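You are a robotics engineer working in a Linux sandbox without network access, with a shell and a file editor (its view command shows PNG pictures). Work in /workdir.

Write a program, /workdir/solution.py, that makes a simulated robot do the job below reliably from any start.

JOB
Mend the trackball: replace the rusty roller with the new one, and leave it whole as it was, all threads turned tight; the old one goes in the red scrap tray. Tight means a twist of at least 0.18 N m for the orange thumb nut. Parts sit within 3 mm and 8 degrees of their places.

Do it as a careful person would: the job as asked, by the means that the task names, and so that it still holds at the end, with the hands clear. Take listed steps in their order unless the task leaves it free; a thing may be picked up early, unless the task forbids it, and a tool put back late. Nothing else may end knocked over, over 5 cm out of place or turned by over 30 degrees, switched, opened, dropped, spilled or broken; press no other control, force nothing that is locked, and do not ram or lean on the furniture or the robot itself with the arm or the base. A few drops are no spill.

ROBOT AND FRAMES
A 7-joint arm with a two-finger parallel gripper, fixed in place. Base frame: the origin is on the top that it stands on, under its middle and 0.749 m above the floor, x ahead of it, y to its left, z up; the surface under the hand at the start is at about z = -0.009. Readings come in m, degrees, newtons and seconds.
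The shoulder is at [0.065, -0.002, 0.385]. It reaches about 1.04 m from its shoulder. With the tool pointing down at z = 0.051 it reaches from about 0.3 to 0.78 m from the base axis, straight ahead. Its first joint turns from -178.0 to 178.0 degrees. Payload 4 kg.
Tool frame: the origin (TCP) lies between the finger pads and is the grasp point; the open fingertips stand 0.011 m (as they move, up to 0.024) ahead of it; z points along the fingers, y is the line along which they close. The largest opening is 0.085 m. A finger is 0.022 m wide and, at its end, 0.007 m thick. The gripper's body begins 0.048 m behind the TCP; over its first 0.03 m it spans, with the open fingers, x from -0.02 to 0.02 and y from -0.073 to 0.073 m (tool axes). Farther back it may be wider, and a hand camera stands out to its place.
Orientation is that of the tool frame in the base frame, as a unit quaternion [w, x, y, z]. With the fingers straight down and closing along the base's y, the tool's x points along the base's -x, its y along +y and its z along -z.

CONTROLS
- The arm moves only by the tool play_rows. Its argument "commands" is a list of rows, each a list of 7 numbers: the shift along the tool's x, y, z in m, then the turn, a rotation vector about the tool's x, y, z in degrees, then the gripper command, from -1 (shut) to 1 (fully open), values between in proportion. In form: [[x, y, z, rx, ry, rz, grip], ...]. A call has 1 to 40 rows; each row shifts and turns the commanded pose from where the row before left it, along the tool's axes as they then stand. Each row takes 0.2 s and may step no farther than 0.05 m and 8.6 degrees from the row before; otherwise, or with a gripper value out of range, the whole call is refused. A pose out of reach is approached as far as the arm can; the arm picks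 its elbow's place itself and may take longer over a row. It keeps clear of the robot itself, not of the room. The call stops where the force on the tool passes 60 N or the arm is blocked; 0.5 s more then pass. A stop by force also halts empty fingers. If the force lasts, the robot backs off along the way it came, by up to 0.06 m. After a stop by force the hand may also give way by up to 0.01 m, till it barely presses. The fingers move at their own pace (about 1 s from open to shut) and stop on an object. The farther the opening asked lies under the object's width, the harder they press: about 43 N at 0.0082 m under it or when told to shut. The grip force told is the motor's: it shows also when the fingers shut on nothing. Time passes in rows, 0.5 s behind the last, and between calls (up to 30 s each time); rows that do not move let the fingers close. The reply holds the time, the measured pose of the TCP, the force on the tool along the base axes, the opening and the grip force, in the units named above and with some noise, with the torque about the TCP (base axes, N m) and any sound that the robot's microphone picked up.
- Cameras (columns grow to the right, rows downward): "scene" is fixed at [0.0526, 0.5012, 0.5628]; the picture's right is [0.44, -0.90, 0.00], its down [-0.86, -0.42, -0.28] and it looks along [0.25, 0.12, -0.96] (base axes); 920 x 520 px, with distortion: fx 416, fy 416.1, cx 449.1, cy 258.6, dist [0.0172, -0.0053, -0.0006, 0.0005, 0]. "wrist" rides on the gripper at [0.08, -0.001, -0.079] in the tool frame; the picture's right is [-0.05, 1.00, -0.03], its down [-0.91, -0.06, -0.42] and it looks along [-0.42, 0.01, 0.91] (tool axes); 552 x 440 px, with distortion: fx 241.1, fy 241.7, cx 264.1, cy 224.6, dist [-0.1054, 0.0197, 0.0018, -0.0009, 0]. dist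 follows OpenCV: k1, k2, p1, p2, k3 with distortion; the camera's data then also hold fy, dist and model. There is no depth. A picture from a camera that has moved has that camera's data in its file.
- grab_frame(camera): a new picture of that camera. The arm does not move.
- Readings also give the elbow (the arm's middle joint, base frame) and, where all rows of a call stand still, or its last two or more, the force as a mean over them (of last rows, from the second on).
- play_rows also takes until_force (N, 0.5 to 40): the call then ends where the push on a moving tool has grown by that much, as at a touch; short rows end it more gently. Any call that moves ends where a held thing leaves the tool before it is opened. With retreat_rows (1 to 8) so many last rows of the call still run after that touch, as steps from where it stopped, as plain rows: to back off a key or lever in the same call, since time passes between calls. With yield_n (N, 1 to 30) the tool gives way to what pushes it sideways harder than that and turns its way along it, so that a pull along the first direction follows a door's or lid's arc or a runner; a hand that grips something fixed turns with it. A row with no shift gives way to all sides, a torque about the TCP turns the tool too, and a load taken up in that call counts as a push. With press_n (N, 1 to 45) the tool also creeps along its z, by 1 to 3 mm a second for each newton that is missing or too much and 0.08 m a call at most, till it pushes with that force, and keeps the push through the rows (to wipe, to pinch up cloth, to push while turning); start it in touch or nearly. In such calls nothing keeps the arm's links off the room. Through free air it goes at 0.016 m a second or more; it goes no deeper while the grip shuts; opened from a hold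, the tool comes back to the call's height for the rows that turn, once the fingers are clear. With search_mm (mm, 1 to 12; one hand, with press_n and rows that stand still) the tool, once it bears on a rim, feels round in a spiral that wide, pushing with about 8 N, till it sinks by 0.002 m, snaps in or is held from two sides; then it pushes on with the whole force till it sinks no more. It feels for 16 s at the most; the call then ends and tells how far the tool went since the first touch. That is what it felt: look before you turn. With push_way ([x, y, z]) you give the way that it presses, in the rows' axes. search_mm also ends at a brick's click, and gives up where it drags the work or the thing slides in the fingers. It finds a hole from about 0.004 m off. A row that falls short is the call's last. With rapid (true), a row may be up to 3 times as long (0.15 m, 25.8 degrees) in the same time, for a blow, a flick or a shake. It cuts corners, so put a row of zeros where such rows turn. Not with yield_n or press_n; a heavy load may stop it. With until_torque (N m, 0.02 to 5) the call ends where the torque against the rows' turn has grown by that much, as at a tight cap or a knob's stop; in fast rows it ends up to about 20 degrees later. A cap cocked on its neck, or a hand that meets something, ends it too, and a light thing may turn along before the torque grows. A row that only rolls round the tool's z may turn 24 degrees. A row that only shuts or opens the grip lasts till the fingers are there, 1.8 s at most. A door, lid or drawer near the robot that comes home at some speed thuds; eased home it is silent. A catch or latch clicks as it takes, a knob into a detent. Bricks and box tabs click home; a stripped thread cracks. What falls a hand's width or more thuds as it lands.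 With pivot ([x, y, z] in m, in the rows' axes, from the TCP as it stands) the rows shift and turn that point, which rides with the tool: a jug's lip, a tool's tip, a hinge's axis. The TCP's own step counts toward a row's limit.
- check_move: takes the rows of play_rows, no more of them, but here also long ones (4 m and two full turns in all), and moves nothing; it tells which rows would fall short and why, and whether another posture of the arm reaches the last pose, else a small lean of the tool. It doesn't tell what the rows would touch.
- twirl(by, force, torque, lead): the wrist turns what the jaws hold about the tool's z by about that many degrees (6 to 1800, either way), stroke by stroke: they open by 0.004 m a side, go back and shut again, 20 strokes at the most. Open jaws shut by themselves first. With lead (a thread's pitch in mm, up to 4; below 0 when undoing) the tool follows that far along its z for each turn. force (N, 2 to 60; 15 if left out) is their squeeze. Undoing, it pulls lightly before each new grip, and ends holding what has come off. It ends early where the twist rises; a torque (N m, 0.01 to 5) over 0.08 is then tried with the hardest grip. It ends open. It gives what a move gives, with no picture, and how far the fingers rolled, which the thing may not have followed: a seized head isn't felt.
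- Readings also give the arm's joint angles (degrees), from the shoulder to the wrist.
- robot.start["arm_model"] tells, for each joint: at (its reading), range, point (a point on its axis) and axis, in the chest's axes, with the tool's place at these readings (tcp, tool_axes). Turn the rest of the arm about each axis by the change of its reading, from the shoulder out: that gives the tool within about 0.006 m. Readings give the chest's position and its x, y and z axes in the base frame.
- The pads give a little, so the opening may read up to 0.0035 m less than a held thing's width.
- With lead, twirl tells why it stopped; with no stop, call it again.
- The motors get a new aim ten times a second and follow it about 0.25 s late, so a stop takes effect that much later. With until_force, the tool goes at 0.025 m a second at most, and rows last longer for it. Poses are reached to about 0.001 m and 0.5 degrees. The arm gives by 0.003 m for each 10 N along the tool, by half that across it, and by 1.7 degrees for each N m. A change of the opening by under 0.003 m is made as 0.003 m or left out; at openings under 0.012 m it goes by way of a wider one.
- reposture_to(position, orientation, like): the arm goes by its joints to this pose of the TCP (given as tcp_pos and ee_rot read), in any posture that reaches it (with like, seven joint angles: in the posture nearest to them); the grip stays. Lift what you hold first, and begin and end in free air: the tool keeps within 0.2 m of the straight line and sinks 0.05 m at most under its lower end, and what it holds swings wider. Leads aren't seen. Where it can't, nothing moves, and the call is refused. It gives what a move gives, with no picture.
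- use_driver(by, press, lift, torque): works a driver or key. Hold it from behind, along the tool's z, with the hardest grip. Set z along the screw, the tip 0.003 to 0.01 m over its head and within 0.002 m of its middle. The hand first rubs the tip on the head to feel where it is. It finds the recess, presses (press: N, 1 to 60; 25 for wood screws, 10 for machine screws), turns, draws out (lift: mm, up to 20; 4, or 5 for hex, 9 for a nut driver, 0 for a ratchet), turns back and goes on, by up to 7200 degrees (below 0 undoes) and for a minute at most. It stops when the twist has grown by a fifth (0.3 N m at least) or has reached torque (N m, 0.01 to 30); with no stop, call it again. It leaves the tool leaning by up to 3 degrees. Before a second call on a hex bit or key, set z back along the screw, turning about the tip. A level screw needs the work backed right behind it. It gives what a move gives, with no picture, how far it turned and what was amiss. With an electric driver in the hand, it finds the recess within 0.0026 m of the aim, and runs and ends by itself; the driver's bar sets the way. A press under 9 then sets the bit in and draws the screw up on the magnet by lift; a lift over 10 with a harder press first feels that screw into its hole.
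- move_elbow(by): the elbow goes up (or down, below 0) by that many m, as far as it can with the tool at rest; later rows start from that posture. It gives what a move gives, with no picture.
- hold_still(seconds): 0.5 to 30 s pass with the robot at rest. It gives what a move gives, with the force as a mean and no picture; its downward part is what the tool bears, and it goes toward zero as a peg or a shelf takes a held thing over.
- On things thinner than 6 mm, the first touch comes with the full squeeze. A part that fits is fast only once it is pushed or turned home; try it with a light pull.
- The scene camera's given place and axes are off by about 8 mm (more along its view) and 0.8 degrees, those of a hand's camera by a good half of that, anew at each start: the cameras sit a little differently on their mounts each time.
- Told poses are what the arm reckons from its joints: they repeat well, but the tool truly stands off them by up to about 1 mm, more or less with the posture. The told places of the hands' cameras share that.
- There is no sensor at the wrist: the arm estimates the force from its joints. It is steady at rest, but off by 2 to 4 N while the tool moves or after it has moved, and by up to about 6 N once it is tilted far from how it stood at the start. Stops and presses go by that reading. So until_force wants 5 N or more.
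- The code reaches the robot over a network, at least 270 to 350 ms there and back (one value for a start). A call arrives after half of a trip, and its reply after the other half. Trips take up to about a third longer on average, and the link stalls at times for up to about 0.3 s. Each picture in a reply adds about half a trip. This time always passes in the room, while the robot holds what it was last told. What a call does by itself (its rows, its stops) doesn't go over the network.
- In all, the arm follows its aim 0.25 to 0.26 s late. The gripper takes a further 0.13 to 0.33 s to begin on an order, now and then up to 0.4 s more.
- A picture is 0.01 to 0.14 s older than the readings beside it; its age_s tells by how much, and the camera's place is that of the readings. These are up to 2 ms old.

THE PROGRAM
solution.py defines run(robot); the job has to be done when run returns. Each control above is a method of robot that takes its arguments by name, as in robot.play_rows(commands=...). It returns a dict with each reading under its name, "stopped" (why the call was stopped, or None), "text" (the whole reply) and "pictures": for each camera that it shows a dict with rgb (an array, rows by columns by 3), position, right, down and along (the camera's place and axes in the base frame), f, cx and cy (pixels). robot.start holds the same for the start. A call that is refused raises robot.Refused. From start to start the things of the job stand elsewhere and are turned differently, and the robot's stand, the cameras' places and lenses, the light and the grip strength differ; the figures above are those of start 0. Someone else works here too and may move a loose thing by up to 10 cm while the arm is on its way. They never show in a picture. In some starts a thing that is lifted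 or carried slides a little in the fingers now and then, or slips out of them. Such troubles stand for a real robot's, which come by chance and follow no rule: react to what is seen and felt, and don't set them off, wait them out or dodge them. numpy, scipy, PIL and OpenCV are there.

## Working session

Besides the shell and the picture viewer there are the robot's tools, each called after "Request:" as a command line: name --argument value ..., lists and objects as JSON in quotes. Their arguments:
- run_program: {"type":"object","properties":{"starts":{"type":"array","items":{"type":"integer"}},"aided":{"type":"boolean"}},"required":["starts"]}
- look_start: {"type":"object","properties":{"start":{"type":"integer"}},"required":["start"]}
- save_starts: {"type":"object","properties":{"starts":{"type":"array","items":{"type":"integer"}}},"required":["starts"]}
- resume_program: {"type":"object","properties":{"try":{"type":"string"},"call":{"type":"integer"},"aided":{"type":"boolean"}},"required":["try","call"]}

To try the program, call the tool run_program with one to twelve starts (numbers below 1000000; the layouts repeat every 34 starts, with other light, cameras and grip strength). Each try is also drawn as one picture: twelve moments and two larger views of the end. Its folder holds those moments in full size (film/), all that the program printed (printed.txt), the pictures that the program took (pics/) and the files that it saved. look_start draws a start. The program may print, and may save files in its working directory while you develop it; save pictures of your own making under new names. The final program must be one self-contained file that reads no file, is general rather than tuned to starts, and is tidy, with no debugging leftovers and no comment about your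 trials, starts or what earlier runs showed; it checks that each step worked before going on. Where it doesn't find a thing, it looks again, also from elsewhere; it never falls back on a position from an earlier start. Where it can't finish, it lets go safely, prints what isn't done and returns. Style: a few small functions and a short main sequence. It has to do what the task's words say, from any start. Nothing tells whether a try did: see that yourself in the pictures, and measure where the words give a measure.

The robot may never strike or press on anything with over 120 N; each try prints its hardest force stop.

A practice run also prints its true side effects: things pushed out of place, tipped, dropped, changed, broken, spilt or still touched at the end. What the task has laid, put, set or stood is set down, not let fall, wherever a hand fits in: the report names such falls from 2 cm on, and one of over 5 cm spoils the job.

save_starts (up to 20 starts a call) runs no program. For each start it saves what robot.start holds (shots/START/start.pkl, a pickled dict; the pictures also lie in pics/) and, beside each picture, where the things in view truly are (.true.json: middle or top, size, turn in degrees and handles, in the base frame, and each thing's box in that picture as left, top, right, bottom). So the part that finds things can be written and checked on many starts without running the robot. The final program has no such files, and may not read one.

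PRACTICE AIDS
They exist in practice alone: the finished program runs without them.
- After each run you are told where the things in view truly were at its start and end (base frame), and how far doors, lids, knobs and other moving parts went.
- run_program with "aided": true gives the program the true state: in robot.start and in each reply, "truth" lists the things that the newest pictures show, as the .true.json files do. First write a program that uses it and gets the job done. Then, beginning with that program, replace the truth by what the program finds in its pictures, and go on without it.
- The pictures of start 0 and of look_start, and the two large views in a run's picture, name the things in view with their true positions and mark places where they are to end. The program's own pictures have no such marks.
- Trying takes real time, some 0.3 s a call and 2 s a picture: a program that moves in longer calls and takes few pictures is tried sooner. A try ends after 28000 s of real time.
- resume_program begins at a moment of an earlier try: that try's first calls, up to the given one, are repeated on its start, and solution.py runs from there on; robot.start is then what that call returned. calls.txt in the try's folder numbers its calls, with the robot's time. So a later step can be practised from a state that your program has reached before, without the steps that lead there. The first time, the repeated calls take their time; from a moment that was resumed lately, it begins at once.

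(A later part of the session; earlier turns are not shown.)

```bash
cd /workdir && cat src/4_hand*
```

```text
# ---------------------------------------------------------------- the hand

SHOULDER = np.array([60.0, 0.0, 385.0])
WRIST = (0, 0, -309.5)
REACH = (260, 718)
WIDE = 85
SURVEY_HEIGHT = 330


def upright(position, yaw):
    """A tool pose with the fingers straight down."""
    return frame(position, (0, 0, yaw)) @ frame(turn=(180, 0, 0))


def azimuth(pose):
    return bearing(pose[:3, 3] - SHOULDER)


def roll_of(tool):
    """The wrist's turn from its middle, where the camera is on the side away from the arm."""
    return wrap(bearing(tool[:3, 0]) - azimuth(tool))


def in_reach(tool):
    wrist = apply(tool, WRIST) - SHOULDER
    return norm(wrist[:2]) > REACH[0] and norm(wrist) < REACH[1]


def lean_of(tool):
    return norm(turn_between(tool[:3, 2], -UP))


def swing_of(tool):
    """How far a leaning tool takes the arm to the side, where the room has not been seen."""
    return abs(wrap(azimuth(tool @ frame(WRIST)) - azimuth(tool)))


def over(pose, roll=0, offset=(0, 0, 0)):
    """An upright tool pose at a place, with the wrist turned by roll."""
    return upright(pose[:3, 3], azimuth(pose) + roll) @ frame(offset)


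def leaning(tool):
    """A pose leant toward or away from the arm by as little as brings it into reach."""
    axis = spin(azimuth(tool))[:3, 1]
    for angle in sorted(range(-45, 46), key=abs):
        pose = turned(tool, angle * axis, tool[:3, 3])
        if in_reach(pose):
            return pose
    raise Trouble("a place is out of reach")


def off_plate(points):
    """How far points are from the robot's plate."""
    return (abs(points - PLATE.mean(0)) - np.ptp(PLATE, axis=0) / 2).max(-1)


def backed_out(tool):
    """A tool pose, drawn back along its axis if it is under the robot's plate."""
    under = off_plate(tool[:3, 3] + 60 * UP) < 25
    return tool @ frame((0, 0, -120 * under))


def fingertip(width):
    """How far the fingertips stand ahead of the TCP."""
    return np.sqrt(57.15 ** 2 - (width / 2 - 5.4) ** 2) - 33


def fingers(width):
    """Solids that enclose the fingers, in the tool frame."""
    tip, face = fingertip(width), width / 2
    pad = np.r_[box((-12, 12), (face, face + 9), [tip]),
                box((-12, 12), (face, face + 16), [tip - 38])]
    links = np.r_[box((-19, 19), (face + 5, face + 33), [tip - 39]),
                  box((-20, 20), (4, 72), [-55])]
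    return [solid * [1, side, 1] for solid in (pad, links) for side in (-1, 1)]


def hand_points(width):
    """Points all through the fingers, the gripper, the wrist and the camera, in the tool frame."""
    solids = fingers(width) + [box((-38, 38), (-50, 50), (-150, -75)),
                               box((-60, 60), (-60, 60), (-380, -150)),
                               box((55, 110), (-28, 28), (-150, -62))]
    u = np.linspace((1, 0), (0, 1), 7)
    return np.vstack([np.kron(np.kron(u, u), u) @ corners for corners in solids])


def line(start, end, step=40):
    shift, turn = end[:3, 3] - start[:3, 3], turn_of(end @ inv(start))
    count = int(max(norm(shift) / step, norm(turn) / 8)) + 1
    return [shifted(turned(start, turn * share, start[:3, 3]), shift * share)
            for share in np.arange(1, count + 1) / count]


class Hand:
    """The robot's controls, in terms of tool poses."""

    def __init__(self, robot):
        self.robot = robot
        self.opening = WIDE
        self.camera_error = np.eye(4)
        self.cruise = 155
        self.heard = ""
        self.read(robot.start)

    def read(self, reply):
        self.reply = reply
        self.pose = frame(np.multiply(reply["tcp_pos"], 1000))
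        self.pose[:3, :3] = Rotation.from_quat(np.roll(reply["ee_rot"], -1)).as_matrix()
        self.width = reply["gripper_width"] * 1000
        self.force = np.array(reply.get("mean force", reply["wrist_force"]))
        self.twist = reply["wrist_torque"][2]
        self.heard += "".join(text for text in reply["text"].splitlines() if "heard" in text)
        last_joint = reply["joint angles"][6]
        self.roll = last_joint + wrap(roll_of(self.pose) - last_joint)

    def rows(self, poses):
        steps = [inv(a) @ b for a, b in zip([self.pose] + poses, poses)]
        grip = 2 * self.opening / WIDE - 1
        return np.round([[*step[:3, 3] / 1000, *turn_of(step), grip] for step in steps], 6).tolist()

    def play(self, rows, **options):
        """Gives the reason if the robot stopped early."""
        for first in range(0, len(rows), 40):
            try:
                self.read(self.robot.play_rows(commands=rows[first:first + 40], **options))
            except self.robot.Refused as refusal:
                raise Trouble(f"a move was refused ({refusal})") from refusal
            if self.reply["stopped"]:
                break
        return self.reply["stopped"]

    def follow(self, poses, **options):
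        return self.play(self.rows(poses), **options)

    def go(self, poses, **options):
        """Go through poses in free air and come to rest."""
        stop = self.follow(poses + poses[-1:], **options)
        if stop:
            raise Trouble(f"a move ended early ({stop})")

    def settle(self, goal, within):
        """Go warily to a pose close to the work, and correct what the arm misses it by."""
        self.go(line(self.pose, goal), until_force=15)
        if norm((self.pose - goal)[:3, 3]) > 15:
            raise Trouble("the arm can't get there")
        for _ in range(3):
            if apart(self.pose, goal) > within:
                self.go([goal])

    def above(self, tool, height=None):
        return raised(tool, (height or self.cruise) - tool[2, 3])

    def rise(self):
        if self.pose[2, 3] < self.cruise - 3:
            clear = backed_out(self.pose)
            self.go(line(self.pose, clear) + line(clear, self.above(clear)))

    def travel(self, tool, height=None):
        """Go to a pose high over tool, rolling the way round that the wrist allows."""
        clear, goal = backed_out(self.pose), leaning(self.above(tool, height))
        top = max(clear[2, 3], goal[2, 3])
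        start, end = leaning(self.above(clear, top)), leaning(self.above(goal, top))
        roll = self.roll - roll_of(goal)
        count = abs(roll) / 8 + len(line(start, end @ spin(-roll)))
        level = line(start, end @ spin(-roll), (apart(start, end) + 1e-9) / count)
        level = [pose @ spin(roll * (i + 1) / len(level)) for i, pose in enumerate(level)]
        self.go(line(self.pose, clear) + line(clear, start) + level + line(end, goal))
        self.raise_elbow()

    def raise_elbow(self):
        """Bring the elbow back up if it has wandered to the side, where a wall may stand."""
        sideways = spin(azimuth(self.pose @ frame(WRIST)))[:3, 1]
        with suppress(self.robot.Refused):
            for _ in range(4):
                if abs((np.multiply(self.reply["elbow"], 1000) - SHOULDER) @ sideways) > 170:
                    self.read(self.robot.move_elbow(by=0.3))

    def feel(self, goal, force=7, step=2):
        """Move slowly toward goal. True if the tool met something on the way."""
        if self.follow(line(self.pose, goal, step), until_force=force):
            return True
        short = self.pose[2, 3] - goal[2, 3]
        if abs(short) > 2:
            self.spring(short)
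        return abs(short) > 2

    def stand(self, rows=3, **options):
        return self.follow([self.pose] * rows, **options)

    def set_fingers(self, opening):
        if opening != self.opening:
            self.opening = opening
            self.stand(1)

    def spring(self, by):
        """Shift the arm's aim up or down. If the fingers hold something fixed, the arm flexes."""
        self.follow([raised(self.pose, by)])

    def tug(self, by, **options):
        """Pull up. True if what the fingers hold came along freely."""
        goal = raised(self.pose, by)
        self.follow([goal] * 3, **options)
        return goal[2, 3] - self.pose[2, 3] < 1.8

    def rolling(self, roll, step=23):
        """The poses on the way to a turn of the wrist."""
        count = int(abs(self.roll - roll) / step) + 1
        return [self.pose @ spin((self.roll - roll) * (i + 1) / count) for i in range(count)]

    def regrip(self, roll, opening):
        """Let go, turn the wrist and grip again."""
        self.opening = opening
        rows = self.rows([self.pose] + self.rolling(roll))
        self.opening = 0
        if self.play(rows + self.rows([self.pose])):
            raise Trouble("the wrist could not turn")

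    def look(self):
        picture = self.robot.grab_frame(camera="wrist")["pictures"]["wrist"]
        in_the_way = [apply(self.pose, solid) for solid in fingers(self.width)]
        return View(picture, self.camera_error).hide(in_the_way)

    def overview(self):
        return View(self.robot.grab_frame(camera="scene")["pictures"]["scene"])
```

```bash
cd /workdir && cat src/5_bench*
```

```text
# ---------------------------------------------------------------- finding, taking and putting

STILL = [frame()]
EITHER_WAY = [spin(0), spin(180)]
ANY_YAW = [spin(yaw) for yaw in range(0, 360, 15)]
ANY_SIDE_UP = [frame(turn=(angle, 0, 0)) for angle in range(-30, 31, 10)]
MARGINS = (0, 3, 7)


@dataclass(eq=False)
class Thing:
    name: str
    shape: list
    period: int                 # the turn after which it looks the same
    rests: list = None          # the ways it can lie
    width: float = 0            # between the fingers
    grips: list = None          # poses of the fingertips, in its own frame
    top: tuple = None           # where to feel how high it stands
    loosen: callable = None     # what frees it from its seat
    glimpse: list = ()          # all that shows of it on the trackball's dark base
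    slack: float = 13           # how much wider the fingers open to pass over it
    pose: np.ndarray = None     # where it was last seen or put
    seat: np.ndarray = None     # its place, in the frame of the trackball's base
    spot: np.ndarray = None     # where it waits on the table
    seated: bool = False
    astray: bool = False        # it has fallen, or wasn't where it was expected
    askew: bool = False         # it may lie awkwardly, and so sit awkwardly in the fingers

    @property
    def opening(self):
        return self.width + self.slack

    @property
    def kind(self):
        return self.name.split()[-1]

    @property
    def looks(self):
        """The shapes to look for, each with how much it is doubted."""
        return [(shape, doubt) for shape, doubt in ((self.shape, 0), (self.glimpse, 0.25)) if shape]

    @property
    def toppled(self):
        return self.pose[2, 2] < 0.8

    def hull(self, pose, margin=1.0):
        corners = corners_of(self.shape)
        return apply(pose, (corners - corners.mean(0)) * margin + corners.mean(0))

    def tools(self, pose):
        return [at_fingertips(pose @ grip, self.width) for grip in self.grips]

    def guesses(self, pose):
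        return all_yaws(pose, self.period if abs(pose[2, 2]) > 0.9 else 360)


def grips_at(point, depth, turns):
    """Grips that close along y on a point of a part, for each of its like turns."""
    pitches = -62, -52, -42, *range(-24, 25, 4), 42, 52, 62
    return [turn @ upright(point, yaw) @ frame(turn=(0, pitch, 0)) @ frame((0, 0, depth))
            for turn in turns for yaw in (0, 180) for pitch in pitches]


def at_fingertips(grip, width):
    return grip @ frame((0, 0, -fingertip(width)))


class Bench:
    """What is known of the things on the table, and the ways to find and move them."""

    def __init__(self, hand):
        self.hand = hand
        self.table, self.scale = -5.0, 1.0
        self.base = Thing("trackball", CLOSED, 180)
        self.scrap_tray = Thing("scrap tray", SCRAP_TRAY, 90)
        self.spares_tray = Thing("spares tray", SPARES_TRAY, 180)
        self.leaflet = []
        self.snags = []     # what the fingers have met on their way to a part
        self.parts = []
        self.held = self.grasp = self.chart = None

    def sized(self, pose):
        return shifted(pose, pose[:3, 3] * (self.scale - 1))

    def below(self, pose, height=0):
        return frame((*pose[:2, 3], self.table + height))

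    def add_part(self, model, seat=None):
        part = replace(model, shape=scaled(model.shape, self.scale), width=model.width * self.scale,
                       glimpse=scaled(model.glimpse, self.scale),
                       rests=[self.sized(rest) for rest in model.rests],
                       grips=[self.sized(grip) for grip in model.grips])
        if seat is not None:
            part.seat, part.seated = self.sized(seat), True
            part.pose = self.base.pose @ part.seat
        self.parts.append(part)
        return part

    def note(self, thing, pose):
        for part in self.parts:
            if part.seated and thing is self.base:
                part.pose = pose @ part.seat
                if apart(pose, thing.pose) > 20:
                    part.spot = None
        thing.pose, thing.astray = pose, False

    # Finding

    def all(self, kind):
        return [part for part in self.parts if part.kind == kind]

    def twins(self, thing):
        return [part for part in self.all(thing.kind) if part is not thing]

    def look_for(self, thing):
        """A picture in which what the hand holds, and what could be taken for thing, is hidden."""
        hidden = [twin.hull(twin.pose, 1.2) for twin in self.twins(thing)]
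        if self.held:
            hidden.append(self.held.hull(self.hand.pose @ self.grasp))
        return self.hand.look().hide(hidden)

    def wide_views(self, thing, near):
        """Pictures from high up, first over near and then from either side of it."""
        reach = np.clip(apart(near, frame(SHOULDER)), 400, 560)
        for turn, roll in ((0, 90), (0, -90), (0, 0), (25, 90), (-25, -90)):
            place = frame(SHOULDER, (0, 0, azimuth(near) + turn)) @ frame((reach, 0, 0))
            self.hand.travel(over(place, roll, (-40, 0, 0)), SURVEY_HEIGHT)
            yield self.look_for(thing)

    def seek(self, thing, shape, views):
        """Find a large thing and its size roughly, anywhere in reach."""
        anywhere, best = thing.guesses(self.below(frame(SHOULDER))), 0
        for view in chain(views, self.wide_views(thing, self.hand.pose)):
            contrast, guess = search(view, shape, anywhere, 900)[0]
            if contrast > 0.3 and view.shows(apply(guess, corners_of(shape))).mean() > 0.7:
                for sized in (scaled(shape, size) for size in np.arange(0.88, 1.11, 0.025)):
                    pose = fit([view], sized, guess)
                    if view.support(sized, pose) > best:
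                        thing.shape, thing.pose, best = sized, pose, view.support(sized, pose)
                DBG('seek', thing, view, thing.pose, round(float(contrast), 2), round(best, 2), round(corners_of(thing.shape)[:, 0].max() * 2))
            if best > 0.7:
                break
        if best < 0.45:
            raise Trouble(f"the {thing.name} is nowhere to be seen")

    def accept(self, thing, pose, support):
        """Note a thing's measured pose if the pictures bear it out."""
        sure = support > (0.5 if thing in self.parts else 0.4)
        if sure and all(apart(pose, twin.pose) > 12 for twin in self.twins(thing)):
            self.note(thing, pose)
            return True
        return False

    def spot(self, thing, view, radius=130):
        """Measure a thing in a picture, at or near its last place. True if it is there."""
        guesses = thing.guesses(thing.pose)
        found = [locate(view, thing.shape, guesses, within) for within in (55, radius)]
        pose, support = max(found, key=lambda candidate: candidate[1])
        DBG('spot', thing, view, pose, round(float(support), 2))
        return self.accept(thing, pose, support)

    def candidates(self, part, shape, view, place, radius):
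        """(pose, support) for each face and height that a part may lie on."""
        for rest, height in product(part.rests, (0, 14, 28, 46, 62)):
            guess = self.below(place, height) @ spin(bearing(part.pose[:, 0])) @ rest
            yield locate(view, shape, part.guesses(guess), radius, max(5 // len(part.rests), 2))

    def inspect(self, part, place):
        """See from two sides whether a part lies near a place, and how."""
        keep_off = min(self.chart.before_leaflet(place[:3, 3]) - 45, 0) * self.chart.uphill
        views = []
        for roll in (75, -75):
            self.hand.travel(over(shifted(place, keep_off), roll, (-15, 0, 0)))
            views.append(self.look_for(part))
        for shape, doubt in part.looks:
            candidates = chain(*[self.candidates(part, shape, view, place, 70) for view in views])
            found = []
            for (guess, _), tilt in product(candidates, (0, 20)):
                roll = 0 if part.kind == "roller" else tilt
                axes = frame(guess[:3, 3], bearing(guess[:, 0]) * UP)
                pose = fit(views, shape, guess, (4, 4, 8, roll, tilt, 8), axes=axes)
                support = np.mean([view.support(shape, pose) for view in views]) - doubt
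                found.append((support - 0.1 * (tilt > 0) - 0.1 * (pose[2, 2] > 0.8), support, pose))
            _, support, pose = max(found, key=lambda candidate: candidate[0])
            DBG('inspect', part, views[1], pose, round(support, 2), 'up', pose[2, :3].round(2))
            if self.accept(part, pose, support):
                part.askew = True
                return True
        return False

    def hunt(self, part):
        """Find a part that has gone astray: pick likely places from high up and inspect them."""
        ruled_out = []
        for view in self.wide_views(part, part.pose):
            for radius in (150, 400):
                view.keep(self.chart.workplace).hide(ruled_out)
                found = [(self.chart.allows(pose) * support - doubt, pose)
                         for shape, doubt in part.looks
                         for pose, support in self.candidates(part, shape, view, part.pose, radius)]
                support, pose = max(found, key=lambda candidate: candidate[0])
                DBG('hunt', part, view, pose, round(float(support), 2))
                if support > 0.35:
                    if self.inspect(part, pose):
                        return
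                    ruled_out.append(part.hull(pose))
        raise Trouble(f"the {part.name} is nowhere to be seen")

    def find(self, thing, vantage):
        """Measure a thing from over the tool pose that vantage() gives for where it is."""
        views = self.wide_views(thing, thing.pose)
        for _ in range(6):
            if thing.astray and thing in self.parts:
                return self.hunt(thing)
            if thing.astray and not any(self.spot(thing, view, 300) for view in views):
                break
            before = thing.pose
            self.hand.travel(vantage())
            view = self.look_for(thing)
            thing.astray = not self.spot(thing, view)
            if not thing.astray and apart(thing.pose, before) < 15:
                return view
        raise Trouble(f"the {thing.name} is nowhere to be seen")

    # Planning

    def plan_spots(self, parts, views):
        """Choose places on the table for these parts to wait at."""
        footprint = apply(self.base.pose, corners_of(BASE) * self.scale * [1, 1, 0])
        chart = self.chart = Chart(views, footprint)
        if len(chart.leaflet):      # it slopes up and away from the work
            self.leaflet = [("grey", chart.leaflet + 70 * UP + depth * (chart.uphill + 2.1 * UP))
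                            for depth in range(0, 101, 25)]
        for part in parts:
            taken = [other.hull(other.spot) for other in self.parts if other.spot is not None]
            part.spot = chart.spot_for(part.shape, taken + [footprint])

    def skyline(self, centre, without):
        """Maps of how high things stand round centre, one for each of the margins."""
        solids = STAND + self.leaflet + self.snags
        holders = HOLDERS if without.askew and not without.seated else []
        solids += posed(scaled(BASE + POSTS + holders, self.scale), self.base.pose)
        for tray in self.scrap_tray, self.spares_tray:
            solids += posed(rim_of(tray.shape), tray.pose)
        for part in self.parts:
            if part.pose is not without.pose:
                solids += posed(part.shape, part.pose)
        heights = np.full((801, 801), self.table - 3, np.float32)
        for _, corners in upward(solids):
            paint(heights, (corners - centre)[:, :2] + 400, corners[:, 2].max())
        discs = [cv2.getStructuringElement(cv2.MORPH_ELLIPSE, (2 * m + 1,) * 2) for m in MARGINS]
        return [cv2.dilate(heights, disc) for disc in discs]

    def bothers(self, part, tools):
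        """How far tool poses at a part are from being upright, roomy and easy on the arm."""
        centre = tools[0][:3, 3]
        maps, points = self.skyline(centre, part), hand_points(part.opening)

        def bother(tool):
            if not in_reach(tool) or lean_of(tool) > 75:
                return np.inf
            where = apply(tool, points)
            column, row = np.clip((where - centre)[:, :2] + 400.5, 0, 800).astype(int).T
            gaps = off_plate(where)
            hits = [(heights[row, column] > where[:, 2]).sum() + 100 * (gaps < margin + 5).sum()
                    for heights, margin in zip(maps, MARGINS)]
            cramp = np.dot(np.power(hits, 0.2), (60, 20, 4))
            swing = 6 * max(swing_of(tool) - 22, 0)
            return cramp + swing + lean_of(tool) + (roll_of(tool) / 90) ** 2

        return np.array([bother(tool) for tool in tools])

    def handiest(self, part, tools):
        bothers = self.bothers(part, tools)
        if np.isinf(bothers.min()):
            raise Trouble(f"the {part.name} is out of reach")
        DBG('handiest', part.name, round(bothers.min()), 'lean', round(lean_of(tools[bothers.argmin()])), 'roll', round(roll_of(tools[bothers.argmin()])))
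        return tools[bothers.argmin()]

    def grip_for(self, part):
        tools = part.tools(part.pose)
        if part.seated or not part.askew:
            tools = [tool for tool in tools if lean_of(tool) < 40]
        return self.handiest(part, tools)

    def tool_for(self, goals):
        """The handiest tool pose that puts the held part at one of the goals."""
        return self.handiest(self.held, [goal @ inv(self.grasp) for goal in goals])

    # Handling

    def reach_for(self, part):
        """Bring the open hand over a part, wherever it now is."""
        self.hand.rise()
        self.hand.set_fingers(max(part.opening, 60))
        self.find(self.base if part.seated else part,
                  lambda: over(part.pose) if part.toppled else self.grip_for(part))
        if part.astray:     # it may lie beside its seat
            self.inspect(part, part.pose)

    def take(self, part, tool):
        """Close the fingers on a part."""
        hand = self.hand
        hand.opening = part.opening
        hand.travel(backed_out(tool))
        top = apply(inv(tool), part.hull(part.pose))[:, 2].min()
        part.astray = True
        hand.settle(tool @ frame((0, 0, top - fingertip(part.width) - 6)), 0.7)
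        hand.feel(tool, 12, 3)
        if hand.pose[2, 3] - tool[2, 3] > 5:
            self.snags += [("dark", apply(hand.pose, pad[:4])) for pad in fingers(part.opening)[:2]]
            raise Trouble(f"something is in the way at the {part.name}")
        hand.set_fingers(0)
        for nudge in (2, -4):
            if 2 < hand.width - part.width < 7:     # the fingers have caught its holder
                hand.set_fingers(part.opening)
                hand.follow([hand.pose @ frame((nudge, 0, 0))])
                hand.set_fingers(0)
        if abs(hand.width - part.width) > 2.5:
            hand.set_fingers(part.opening)
            raise Trouble(f"the fingers missed the {part.name}")
        self.held, self.snags, part.astray = part, [], False
        self.grasp = frame((inv(hand.pose) @ tool)[:3, 3] * [1, 0, 1]) @ inv(tool) @ part.pose

    def check_grasp(self):
        """See whether the part is still in the fingers, and whether it has slid there."""
        hand, part = self.hand, self.held
        if hand.width < part.width - 4:
            raise Trouble(f"the {part.name} slipped in the fingers")
        view, shape = hand.look(), posed(part.shape, self.grasp)
        play = (2, 0.5, 2, 2, 3, 1) if np.ptp(corners_of(part.shape)) > 100 else (0, 0, 1, 0, 0, 0)
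        poses = [fit([view], shape, raised(hand.pose, by), play, (5, 2), hand.pose)
                 for by in range(-9, 7, 3)]
        pose = max(poses, key=lambda pose: view.support(shape, pose))
        DBG('grasp', part, view, pose @ self.grasp, (inv(hand.pose) @ pose)[:3, 3].round(1), turn_of(inv(hand.pose) @ pose).round(1), round(view.support(shape, hand.pose), 2), round(view.support(shape, pose), 2), hand.pose @ self.grasp)
        if view.support(shape, pose) > view.support(shape, hand.pose) + 0.25:
            self.grasp = inv(hand.pose) @ pose @ self.grasp

    def lower(self, tool, depth, force=7, within=0.7):
        """Feel down the last depth to a tool pose. Gives by how much the tool stopped short."""
        self.hand.settle(raised(tool, depth), within)
        if not self.hand.feel(raised(tool, -12), force):
            raise Trouble(f"the {self.held.name} met nothing to rest on")
        DBG('lower', self.held.name, (self.hand.pose - tool)[:3, 3].round(1))
        return self.hand.pose[2, 3] - tool[2, 3]

    def release(self):
        hand, part, self.held = self.hand, self.held, None
        part.pose = hand.pose @ self.grasp
        hand.set_fingers(max(hand.width + 13, part.opening))
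        hand.go(line(hand.pose, hand.pose @ frame((0, 0, -25)), 15))

    def set_down(self, goals):
        part, goal = self.held, self.tool_for(goals) @ self.grasp
        self.hand.travel(goal @ inv(self.grasp))
        self.check_grasp()
        if self.lower(goal @ inv(self.grasp), 32, within=2) > 9:
            part.spot = None
            raise Trouble(f"something lies where the {part.name} was to be set down")
        self.hand.spring(-1.5)
        self.release()
        part.pose, part.askew = goal, False

    def spot_of(self, part):
        """Where a part can wait. The ball waits in the cover's hole, where it can't roll away."""
        if part.kind == "ball":
            cover, = self.all("cover")
            self.find(cover, lambda: over(cover.pose, 0, (-70, 0, 0)))
            return cover.pose
        if part.spot is None:
            self.plan_spots([part], islice(self.wide_views(part, self.base.pose), 2))
        return part.spot

    def park(self):
        part = self.held
        spot = self.spot_of(part)
        turns = EITHER_WAY if part.kind == "cover" else ANY_YAW
        self.set_down([spot @ turn @ part.rests[0] for turn in turns])
```

```bash
cd /workdir && cat src/6_job*; ls runs | tail -30
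```

```text
# ---------------------------------------------------------------- the steps of the job

STROKE = 120        # a stroke on a nut turns the wrist this far to either side
THREAD = 5.5        # how far a nut runs down its stud
PUSH = 14           # the arm is sprung down by this much, so that the trackball doesn't turn along
TIGHT = 0.22        # N m
RIPPLE = 0.18       # N m: how far a single reading of the twist may be off


def survey(bench):
    """Measure the trackball, the table's height and the hand's camera. Gives the high pictures."""
    hand, base = bench.hand, bench.base
    side = np.copysign(90, hand.roll)

    def look(roll, offset, height=None):
        hand.opening = WIDE
        hand.travel(over(base.pose, roll, offset), height)
        return hand.look()

    bench.seek(base, CLOSED, [hand.overview()])
    views = [look(side, (-40, 0, 0), SURVEY_HEIGHT)]
    bench.seek(base, CLOSED, views)
    views += [look(side, (-40, 60, 0)), look(side, (-10, -60, 0)),
              look(0, (-40, 0, 0)), look(-side, (0, 0, 0))]
    lid, height = posed(COVER, frame((0, 0, -4))), NUT_SEATS[0][2, 3]
    pose, scale, error = calibrate(views, lid, raised(base.pose, height), 1, np.eye(4))

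    bare_spot = apply(pose, (48 * scale, 38 * scale, 0))
    touch = at_fingertips(upright(bare_spot, bearing(hand.pose[:, 0])), 0)
    hand.set_fingers(0)
    hand.travel(touch)
    hand.go(line(hand.pose, raised(touch, 18)))
    if not hand.feel(raised(touch, -18), 8, 1.5):
        raise Trouble("the cover was not felt")
    pose[2, 3] = hand.pose[2, 3] - fingertip(0)
    hand.rise()
    views.append(look(-side, (-40, 0, 0), SURVEY_HEIGHT))

    pose, scale, error = calibrate(views, lid, pose, scale, error)
    DBG('survey', pose[:3, 3].round(1), round(scale, 3), error[:3, 3].round(1), turn_of(error).round(2), [round(view.support(scaled(lid, scale), pose), 2) for view in views])
    if min(view.support(scaled(lid, scale), pose) for view in views) < 0.4:
        raise Trouble("the pictures of the trackball don't agree")
    base.pose, base.shape = raised(pose, -height * scale), scaled(CLOSED[:-1], scale)
    bench.table, bench.scale = base.pose[2, 3], scale
    hand.camera_error, hand.cruise = error, bench.table + 150
    return views[0], views[-1]


def unscrew(bench, nut):
    hand = bench.hand
    hand.regrip(-STROKE, nut.opening)
    hand.spring(-PUSH)
    hand.follow(hand.rolling(60 - STROKE, 6))
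    hand.follow(hand.rolling(STROKE))
    hand.spring(PUSH)
    for stroke in range(1, 20):
        hand.regrip(-STROKE, nut.opening)
        hand.follow(hand.rolling(STROKE))
        if stroke >= 8:
            start = hand.pose
            if hand.tug(3.2) and not hand.feel(raised(start, 16), 10, 3):
                bench.grasp = frame((0, 0, -THREAD)) @ bench.grasp
                return
            hand.spring(-3.2)
    raise Trouble("a thumb nut does not come off")


def unplug(bench, sensor):
    hand = bench.hand
    for pull in (10, 15, 20):
        if hand.tug(pull):
            return
        hand.go(line(hand.pose, raised(hand.pose, -pull), 3))
    raise Trouble(f"the {sensor.name} does not come out")


def across(part, axis):
    """The part with grips from all round that close along one of its axes."""
    low, high = corners_of(part.shape).min(0), corners_of(part.shape).max(0)
    points = np.array([(high[2] - 6) * UP, high[2] / 2 * UP])[:1 + (axis == 1)]
    points[:, axis] = (low + high)[axis] / 2
    turn = turn_between((0, 1, 0), np.eye(3)[axis])
    grips = [frame(point, turn) @ frame(turn=(0, pitch, 0)) @ frame((0, 0, 3)) @ way
             for point in points for pitch in range(0, 360, 10) for way in EITHER_WAY]
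    return replace(part, width=(high - low)[axis], slack=8, grips=grips, seated=False)


def stand_up(bench, part):
    """Take a part that has toppled and set it down upright, or so that it can be stood up next."""
    spot, ways = bench.spot_of(part), [across(part, axis) for axis in range(3)]
    poses = [spot @ yaw @ rest for rest in part.rests for yaw in ANY_YAW[::2]] + [part.pose]
    bothers = np.hstack([bench.bothers(way, sum(map(way.tools, poses), [])).reshape(len(poses), -1)
                         for way in ways])
    proper = np.array([pose[2, 2] > 0.8 for pose in poses])
    later = np.where(proper, 0, 50 + (bothers + bothers[proper].min(0)).min(1))
    total = 1.2 * bothers[-1] + bothers[:-1] + later[:-1, None]
    goal, grip = np.unravel_index(total.argmin(), total.shape)
    way, tool = [(way, tool) for way in ways for tool in way.tools(part.pose)][grip]
    DBG('stand_up', total.min().round(), later[goal].round(), poses[goal][2, :3].round(1))
    bench.take(way, bench.handiest(way, [tool]))
    bench.set_down([poses[goal]])
    part.pose, part.askew = way.pose, way.toppled


def pull_clear(bench, roller):
    """If a roller lies too close to something for the usual grip, lay it in the open first."""
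    rest, = roller.rests
    depth = 6 + min(roller.pose[2, 3] - rest[2, 3] - bench.table, 6)    # held high, it pops out
    by_ends = replace(roller, width=np.ptp(corners_of(roller.shape)[:, 0]), slack=22,
                      grips=grips_at((0, 0, 0), depth, [frame(turn=-turn_of(rest)) @ spin(90)]))
    slid = [shifted(grip, (by, 0, 0)) for by in (0, -6, 5, -12, 9) for grip in roller.grips]
    doubts = {roller: 0, replace(roller, slack=5, grips=slid): 30, by_ends: 110}
    DBG('pull_clear', [bench.bothers(way, way.tools(way.pose)).min().round() for way in doubts])
    way = min(doubts, key=lambda way: doubts[way] + bench.bothers(way, way.tools(way.pose)).min())
    if way is not roller:
        way.spot = bench.spot_of(roller)
        bench.take(way, bench.grip_for(way))
        bench.park()
        roller.pose, roller.askew = way.pose, False
        bench.reach_for(roller)


def lift_out(bench, part):
    """Get a part into the fingers, from its seat or from wherever it lies."""
    hand = bench.hand
    bench.reach_for(part)
    for _ in range(4):
        if part.toppled:
            stand_up(bench, part)
            bench.reach_for(part)
    off_seat = norm((bench.base.pose @ part.seat - part.pose)[:3, 3])
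    part.seated = off_seat < 4 and not part.toppled
    if part.kind == "roller" and part.askew and not part.seated:
        pull_clear(bench, part)
    tool = bench.grip_for(part)
    if part.seated and part.kind == "nut":
        tool = raised(tool, THREAD)     # the fingers have to pass over the cover's ring
    bench.take(part, tool)
    if part.seated and part.loosen:
        part.loosen(bench, part)
    part.seated, unladen = False, hand.force[2]
    hand.go(line(hand.pose, raised(hand.pose, 15), 4))
    if hand.force[2] < unladen - 7.5:
        hand.go(line(hand.pose, raised(hand.pose, -15), 4))
        bench.release()
        part.astray = True
        raise Trouble(f"something heavy came up with the {part.name}")


def take_off(bench, part):
    lift_out(bench, part)
    bench.park()


def look_inside(bench):
    """Tell the open base's front from its back."""
    base, before = bench.base, bench.base.pose
    base.shape, base.period = scaled(BASE, bench.scale), 360
    bench.find(base, lambda: over(base.pose, 0, (-40, 0, 0)))
    if base.pose[:3, 0] @ before[:3, 0] < 0:
        for part in bench.parts:
            part.seat = spin(180) @ part.seat


def rusty_seat(bench):
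    """Which of the two seats holds the rusty roller."""
    base = bench.base
    barrels = [apply(seat, box(range(-10, 11), range(-4, 5), [6])) for seat in ROLLER_SEATS]
    for roll in (0, 90, -90):
        view = bench.find(base, lambda: over(base.pose, roll, (-40, 0, 0)))
        rgb, _ = view.sample(view.project(apply(base.pose, np.multiply(barrels, bench.scale))))
        rust = tone(rgb, "rust").mean(1)
        DBG('rust', rust.round(2))
        if abs(rust[0] - rust[1]) > 0.2:
            return rust.argmax()
    raise Trouble("neither roller looks rusty")


def scrap(bench, roller):
    tray = bench.scrap_tray

    def goals():
        places = [frame((x, y, 4 + 12.7 * bench.scale)) for x, y in product((-20, 0, 20), repeat=2)]
        return [tray.pose @ place @ yaw @ side
                for place, yaw, side in product(places, ANY_YAW[::2], ANY_SIDE_UP)]

    lift_out(bench, roller)
    bench.find(tray, lambda: bench.tool_for(goals()))
    bench.set_down(goals())
    bench.find(tray, lambda: bench.hand.pose)
    if apart(roller.pose, tray.pose) > 45:
        raise Trouble("the rusty roller missed the scrap tray")


def bring(bench, part, turns=STILL):
    """Bring a part over its seat. Gives the tool pose that seats it, and a picture of the seat."""
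    def tool():
        return bench.tool_for([bench.base.pose @ part.seat @ turn for turn in turns])

    went_in_badly = part.seated
    lift_out(bench, part)
    if went_in_badly or part.askew:     # begin afresh from the table
        bench.park()
        lift_out(bench, part)
    overhang = bench.grasp[1, 3]
    view = bench.find(bench.base, lambda: tool() @ frame((-0.5 * abs(overhang), 1.5 * overhang, 0)))
    bench.hand.travel(tool())
    bench.check_grasp()
    return tool(), view


def check_seat(bench, part, forces=()):
    """Feel with shut fingers that a part is down in its seat; with forces, press till it snaps."""
    hand = bench.hand
    part.pose, part.seated = bench.base.pose @ part.seat, True
    top = part.pose @ bench.sized(upright(part.top, 0))
    home = bench.handiest(part, [at_fingertips(top @ turn, 0) for turn in ANY_YAW[::6]])
    hand.rise()
    hand.set_fingers(0)
    hand.travel(home)
    hand.settle(raised(home, 16), 1.5)
    hand.feel(raised(home, -6), 8)
    DBG('touch', part.name, (hand.pose - home)[:3, 3].round(1))
    for force in forces:
        if "snap" not in hand.heard:
            hand.stand(8, press_n=force, yield_n=2)
            DBG('press', force, (hand.pose - home)[:3, 3].round(1))
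    if forces and "snap" not in hand.heard:
        hand.spring(-2.5)
    if abs(hand.pose[2, 3] - home[2, 3]) > 1.8:
        raise Trouble(f"the {part.name} is not down in its seat")
    hand.rise()


def put_in(bench, part, depth, turns=STILL):
    tool, _ = bring(bench, part, turns)
    nudges = (0, 0), (1.6, 0), (-1.6, 0), (0, 1.4), (0, -1.4), (3.2, 0), (-3.2, 0)
    for nudge in nudges:
        nudged = shifted(tool, (tool @ bench.grasp)[:3, :2] @ nudge)
        if bench.lower(nudged, depth, within=0.5) < 2.7:
            bench.release()
            return check_seat(bench, part)
    raise Trouble(f"the {part.name} does not go into its place")


def enter(bench, tool, force, rim):
    """Lower the held part onto its peg or into its socket, and feel round if it stops rim high."""
    hand = bench.hand
    if bench.lower(tool, 16, force, 0.3) > rim:
        hand.stand(5, press_n=force, search_mm=3)
        DBG('searched', (hand.pose - tool)[:3, 3].round(1))
        if hand.pose[2, 3] - tool[2, 3] > rim:
            raise Trouble(f"the {bench.held.name} does not go into its place")


def plug_in(bench, sensor):
    tool, _ = bring(bench, sensor)
    bench.hand.heard = ""
    enter(bench, tool, 9, 4.5)
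    bench.release()
    check_seat(bench, sensor, (20, 35, 45))


def tighten(hand, nut, height, run_on):
    """Turn a nut on, slowly at the end, and let go. Gives the twist that it withstood."""
    hand.spring(height - hand.pose[2, 3])
    hand.go(hand.rolling(STROKE))
    idle, twists = hand.twist, []
    hand.set_fingers(0)
    hand.spring(-PUSH)
    spare = 0.28 - max(hand.twist - idle, 0)
    if run_on and spare > 0.1 and hand.follow(hand.rolling(20 - STROKE, 12), until_torque=spare):
        hand.spring(-PUSH)
    while len(twists) < 6 and np.sum(np.subtract(twists, idle) > 0.45) < 2:
        hand.follow(hand.rolling(hand.roll - 4))
        twists.append(hand.twist)
    DBG('push', hand.force, round(hand.pose[2, 3] - height, 1), round(hand.roll), idle, round(spare, 2))
    hand.spring(PUSH)
    hand.set_fingers(nut.opening)
    twists = np.subtract(twists, hand.twist)
    DBG('nip', round(max(twists[-4:].mean(), np.sort(twists)[-2] - RIPPLE), 2), np.round(twists, 2), hand.twist)
    return max(twists[-4:].mean(), np.sort(twists)[-2] - RIPPLE)


def screw_on(bench, nut):
    hand = bench.hand
    tool, view = bring(bench, nut, [spin(90), spin(-90)])
    seat = bench.base.pose @ nut.seat
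    stud = fit([view], scaled(STUD_END, bench.scale), seat, (1, 1, 0, 0, 0, 0), (3, 2))
    DBG('stud', Thing('stud', scaled(STUD_END, bench.scale), 0), view, stud, (stud - seat)[:2, 3].round(1))
    enter(bench, shifted(tool, (stud - seat)[:3, 3] + THREAD * UP), 12, 3)
    nut.seated, nut.pose = True, seat
    hand.follow(hand.rolling(-STROKE, 12))
    hand.set_fingers(nut.opening)
    bench.held = None
    height = bench.grip_for(nut)[2, 3] + THREAD
    was_tight = False
    for _ in range(30):
        tight = tighten(hand, nut, height, run_on=not was_tight) > TIGHT
        if tight and was_tight:
            bench.find(bench.base, lambda: over(bench.base.pose))
            return check_seat(bench, nut)
        was_tight = tight
    raise Trouble("a thumb nut does not get tight")


def free_hand(bench):
    """Get the hand empty and clear of the work."""
    hand, part = bench.hand, bench.held
    if part and (part.seated or hand.width < 3):
        if not part.seated:
            part.pose, part.astray = hand.pose @ bench.grasp, True
        bench.held = None
        hand.set_fingers(part.opening)
    hand.rise()
    if bench.held:
        bench.park()
        hand.rise()


def let_go(bench):
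    """Set down what the hand holds, right below it if nothing better works, and get clear."""
    hand = bench.hand
    with suppress(Trouble):
        free_hand(bench)
    with suppress(Trouble):
        if bench.held:
            hand.feel(hand.above(hand.pose, bench.table + 10))
            bench.release()
        hand.rise()


def attempt(step, bench, *arguments):
    """Do a step, starting it afresh if it goes wrong."""
    for count in range(1, 10):
        try:
            DBG('STEP', step.__name__, *[a.name for a in arguments if isinstance(a, Thing)])
            free_hand(bench)
            return step(bench, *arguments)
        except Trouble as trouble:
            print(f"{step.__name__}, try {count}: {trouble}")
            DBG('TROUBLE', trouble)
    raise Trouble(f"{step.__name__} keeps failing")


# ---------------------------------------------------------------- the job

THUMB_NUT = Thing("thumb nut", NUT, 0, NUT_RESTS, 24.6,
                  grips_at((0, 0, 7.7), 4.7, ANY_YAW[:12]), (0, 0, 15.4), unscrew)
THE_COVER = Thing("cover", COVER, 180, STILL, 8,
                  grips_at((0, 54.2, 12), 5, EITHER_WAY), (48, 38, 4))
THE_BALL = Thing("ball", BALL, 0, BALL_RESTS, 57.2,
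                 grips_at((0, 0, 0), 8, ANY_YAW[:12]), (0, 0, 28.6))
A_SENSOR = Thing("sensor", SENSOR, 360, SENSOR_RESTS, 18,
                 grips_at((0, 0, 26), 7, STILL), (0, 0, 33.1), unplug)
A_ROLLER = Thing("new roller", GLEAM + ROLLER, 360, ROLLER_RESTS, 15.8,
                 grips_at((0, 0, 0), 7, ANY_SIDE_UP), (0, 0, 7.9), glimpse=GLEAM)
THE_RUSTY = replace(A_ROLLER, name="rusty roller", shape=RUST + ROLLER, glimpse=RUST)


def open_up(bench):
    views = attempt(survey, bench)
    attempt(Bench.seek, bench, bench.scrap_tray, SCRAP_TRAY, views)
    attempt(Bench.seek, bench, bench.spares_tray, SPARES_TRAY, views)
    nuts = [bench.add_part(THUMB_NUT, seat) for seat in NUT_SEATS]
    cover = bench.add_part(THE_COVER, COVER_SEAT)
    bench.plan_spots([cover] + nuts, views)
    for part in nuts + [cover]:
        attempt(take_off, bench, part)
    attempt(look_inside, bench)
    for seat in SENSOR_SEATS:
        bench.add_part(A_SENSOR, seat)
    attempt(take_off, bench, bench.add_part(THE_BALL, BALL_SEAT))


def swap_roller(bench):
    worn = attempt(rusty_seat, bench)
    sensor = bench.all("sensor")[worn]
    rusty = bench.add_part(THE_RUSTY, ROLLER_SEATS[worn])
    for seat in ROLLER_SEATS[1 - worn], IDLER_SEAT:
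        bench.add_part(A_ROLLER, seat)
    new = bench.add_part(A_ROLLER)
    new.seat, new.pose = rusty.seat, raised(bench.spares_tray.pose, 20 * bench.scale)
    attempt(Bench.reach_for, bench, new)    # once seen, it can't be mistaken for the old one
    attempt(Bench.spot_of, bench, sensor)
    attempt(take_off, bench, sensor)
    attempt(scrap, bench, rusty)
    attempt(put_in, bench, new, 18, ANY_SIDE_UP)
    attempt(plug_in, bench, sensor)


def close_up(bench):
    attempt(put_in, bench, *bench.all("ball"), 14, ANY_YAW)
    attempt(put_in, bench, *bench.all("cover"), 26)
    bench.base.shape, bench.base.period = scaled(CLOSED[:-1], bench.scale), 180
    for nut in bench.all("nut"):
        attempt(screw_on, bench, nut)


def run(robot):
    bench = Bench(Hand(robot))
    to_do = {"open the trackball": open_up,
             "swap the roller": swap_roller,
             "close the trackball": close_up}
    try:
        for name, stage in list(to_do.items()):
            stage(bench)
            del to_do[name]
    except Trouble as trouble:
        let_go(bench)
        print(f"Stopped, as {trouble}. Not done: {', '.join(to_do)}.")
039_start2073
040_start2049
041_start2049
042_start2049
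043_start2041
043_start2042
043_start2044
043_start2047
043_start2049
043_start2052
043_start2054
043_start2073
044_start3060
044_start3061
044_start3063
044_start3065
044_start3066
044_start3068
044_start3070
044_start3071
044_start3073
044_start3075
044_start3076
044_start3077
045_start3060
045_start3065
045_start3068
045_start3071
045_start3073
045_start3076
```

```bash
cd /workdir && ls runs/044_start3060 runs/044_start3060/film | head -40; cat dev/ds.sh; cat dev/drops.py; for d in runs/044_*; do echo $d; cat $d/printed.txt | head -12; done
```

```text
runs/044_start3060:
calls.txt
film
film.png
pics
printed.txt
solution.py

runs/044_start3060/film:
00_0s.png
01_33s.png
02_80s.png
03_145s.png
04_213s.png
05_306s.png
06_477s.png
07_659s.png
08_859s.png
09_1004s.png
10_1177s.png
11_1320s.png
#!/bin/bash
# ds.sh cols glob...
cd /workdir; c=$1; shift; python3 - "$c" "$@" <<'P'
import sys,cv2,numpy as np,os
cols=int(sys.argv[1]); ims=[]
for f in [f for f in sys.argv[2:] if os.path.exists(f)]:
    i=cv2.imread(f); i=cv2.resize(i,(min(300,1800//cols),)*2,interpolation=cv2.INTER_AREA); l=f.split('start')[-1].replace('.png','').replace('/d',' ')
    cv2.putText(i,l,(3,13),0,.42,(0,0,0),3); cv2.putText(i,l,(3,13),0,.42,(255,255,255),1); ims.append(i)
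while len(ims)%cols: ims.append(np.zeros_like(ims[0]))
cv2.imwrite('dev/m.png',np.vstack([np.hstack(ims[i:i+cols]) for i in range(0,len(ims),cols)]))
P

# ---- repeated drops over the base
def _drop(bench, part, rng):
    lift_out(bench, part)
    hand = bench.hand
    at = (bench.base.pose @ part.seat)[:3, 3] + np.r_[rng.uniform(-25, 25, 2), 0]
    hand.travel(upright(at, bearing((bench.base.pose @ part.seat)[:, 0]) + rng.uniform(-20, 20) + (180 if abs(wrap(bearing((bench.base.pose @ part.seat)[:, 0]) - azimuth(bench.base.pose))) > 90 else 0)))
    hand.set_fingers(part.opening); hand.set_fingers(0); hand.stand(10)
    DBG('INJECT', part.name, [(apply(inv(bench.base.pose), np.multiply(t['centre'], 1e3)).round().tolist(), t['tilt']) for t in hand.reply.get('truth') or [] if part.name in t['name']])
_attempt = attempt
def attempt(step, bench, *a):
    import io, contextlib
    if step is put_in: raise SystemError('enough')
    if step in (scrap, take_off) and a[0].name in DROPS:
        rng = np.random.default_rng(int(abs(bench.base.pose[0, 3]) * 100))
        for k in range(DROPS[a[0].name] + 1):
            out = io.StringIO()
            try:
                with contextlib.redirect_stdout(out):
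                    _attempt(_drop, bench, a[0], rng) if k < DROPS[a[0].name] else _attempt(step, bench, *a)
            finally: print(a[0].name[:3], k, 'retries', out.getvalue().count('\n'), end='; ')
        return
    return _attempt(step, bench, *a)
runs/044_start3060
runs/044_start3061
runs/044_start3063
runs/044_start3065
scrap, try 1: a move ended early (stopped in row 7: the held thing left the tool; the commanded pose is now the measured one)
scrap, try 2: something is in the way at the rusty roller
scrap, try 3: something is in the way at the rusty roller
scrap, try 4: something is in the way at the rusty roller
scrap, try 5: something is in the way at the rusty roller
scrap, try 6: something is in the way at the rusty roller
scrap, try 7: something is in the way at the rusty roller
scrap, try 8: something is in the way at the rusty roller
scrap, try 9: something is in the way at the rusty roller
Stopped, as scrap keeps failing. Not done: swap the roller, close the trackball.
runs/044_start3066
runs/044_start3068
plug_in, try 1: the fingers missed the sensor
runs/044_start3070
runs/044_start3071
runs/044_start3073
plug_in, try 1: the fingers missed the sensor
plug_in, try 2: a move ended early (stopped in row 11: the held thing left the tool; the commanded pose is now the measured one)
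runs/044_start3075
runs/044_start3076
runs/044_start3077
```

```bash
cd /workdir && python3 - <<'P'
import cv2,glob,numpy as np
ims=[]
for d in sorted(glob.glob('runs/044_*')):
    f=sorted(glob.glob(d+'/film/*'))[-1]
    i=cv2.imread(f); print(i.shape)
    i=cv2.resize(i,(480,int(480*i.shape[0]/i.shape[1])),interpolation=cv2.INTER_AREA)
    cv2.putText(i,d[-4:],(5,20),0,.7,(0,0,255),2); ims.append(i)
cv2.imwrite('dev/m.png',np.vstack([np.hstack(ims[i:i+4]) for i in range(0,12,4)]))
P
```

```text
(400, 640, 3)
(400, 640, 3)
(400, 640, 3)
(400, 640, 3)
(400, 640, 3)
(400, 640, 3)
(400, 640, 3)
(400, 640, 3)
(400, 640, 3)
(400, 640, 3)
(400, 640, 3)
(400, 640, 3)
```

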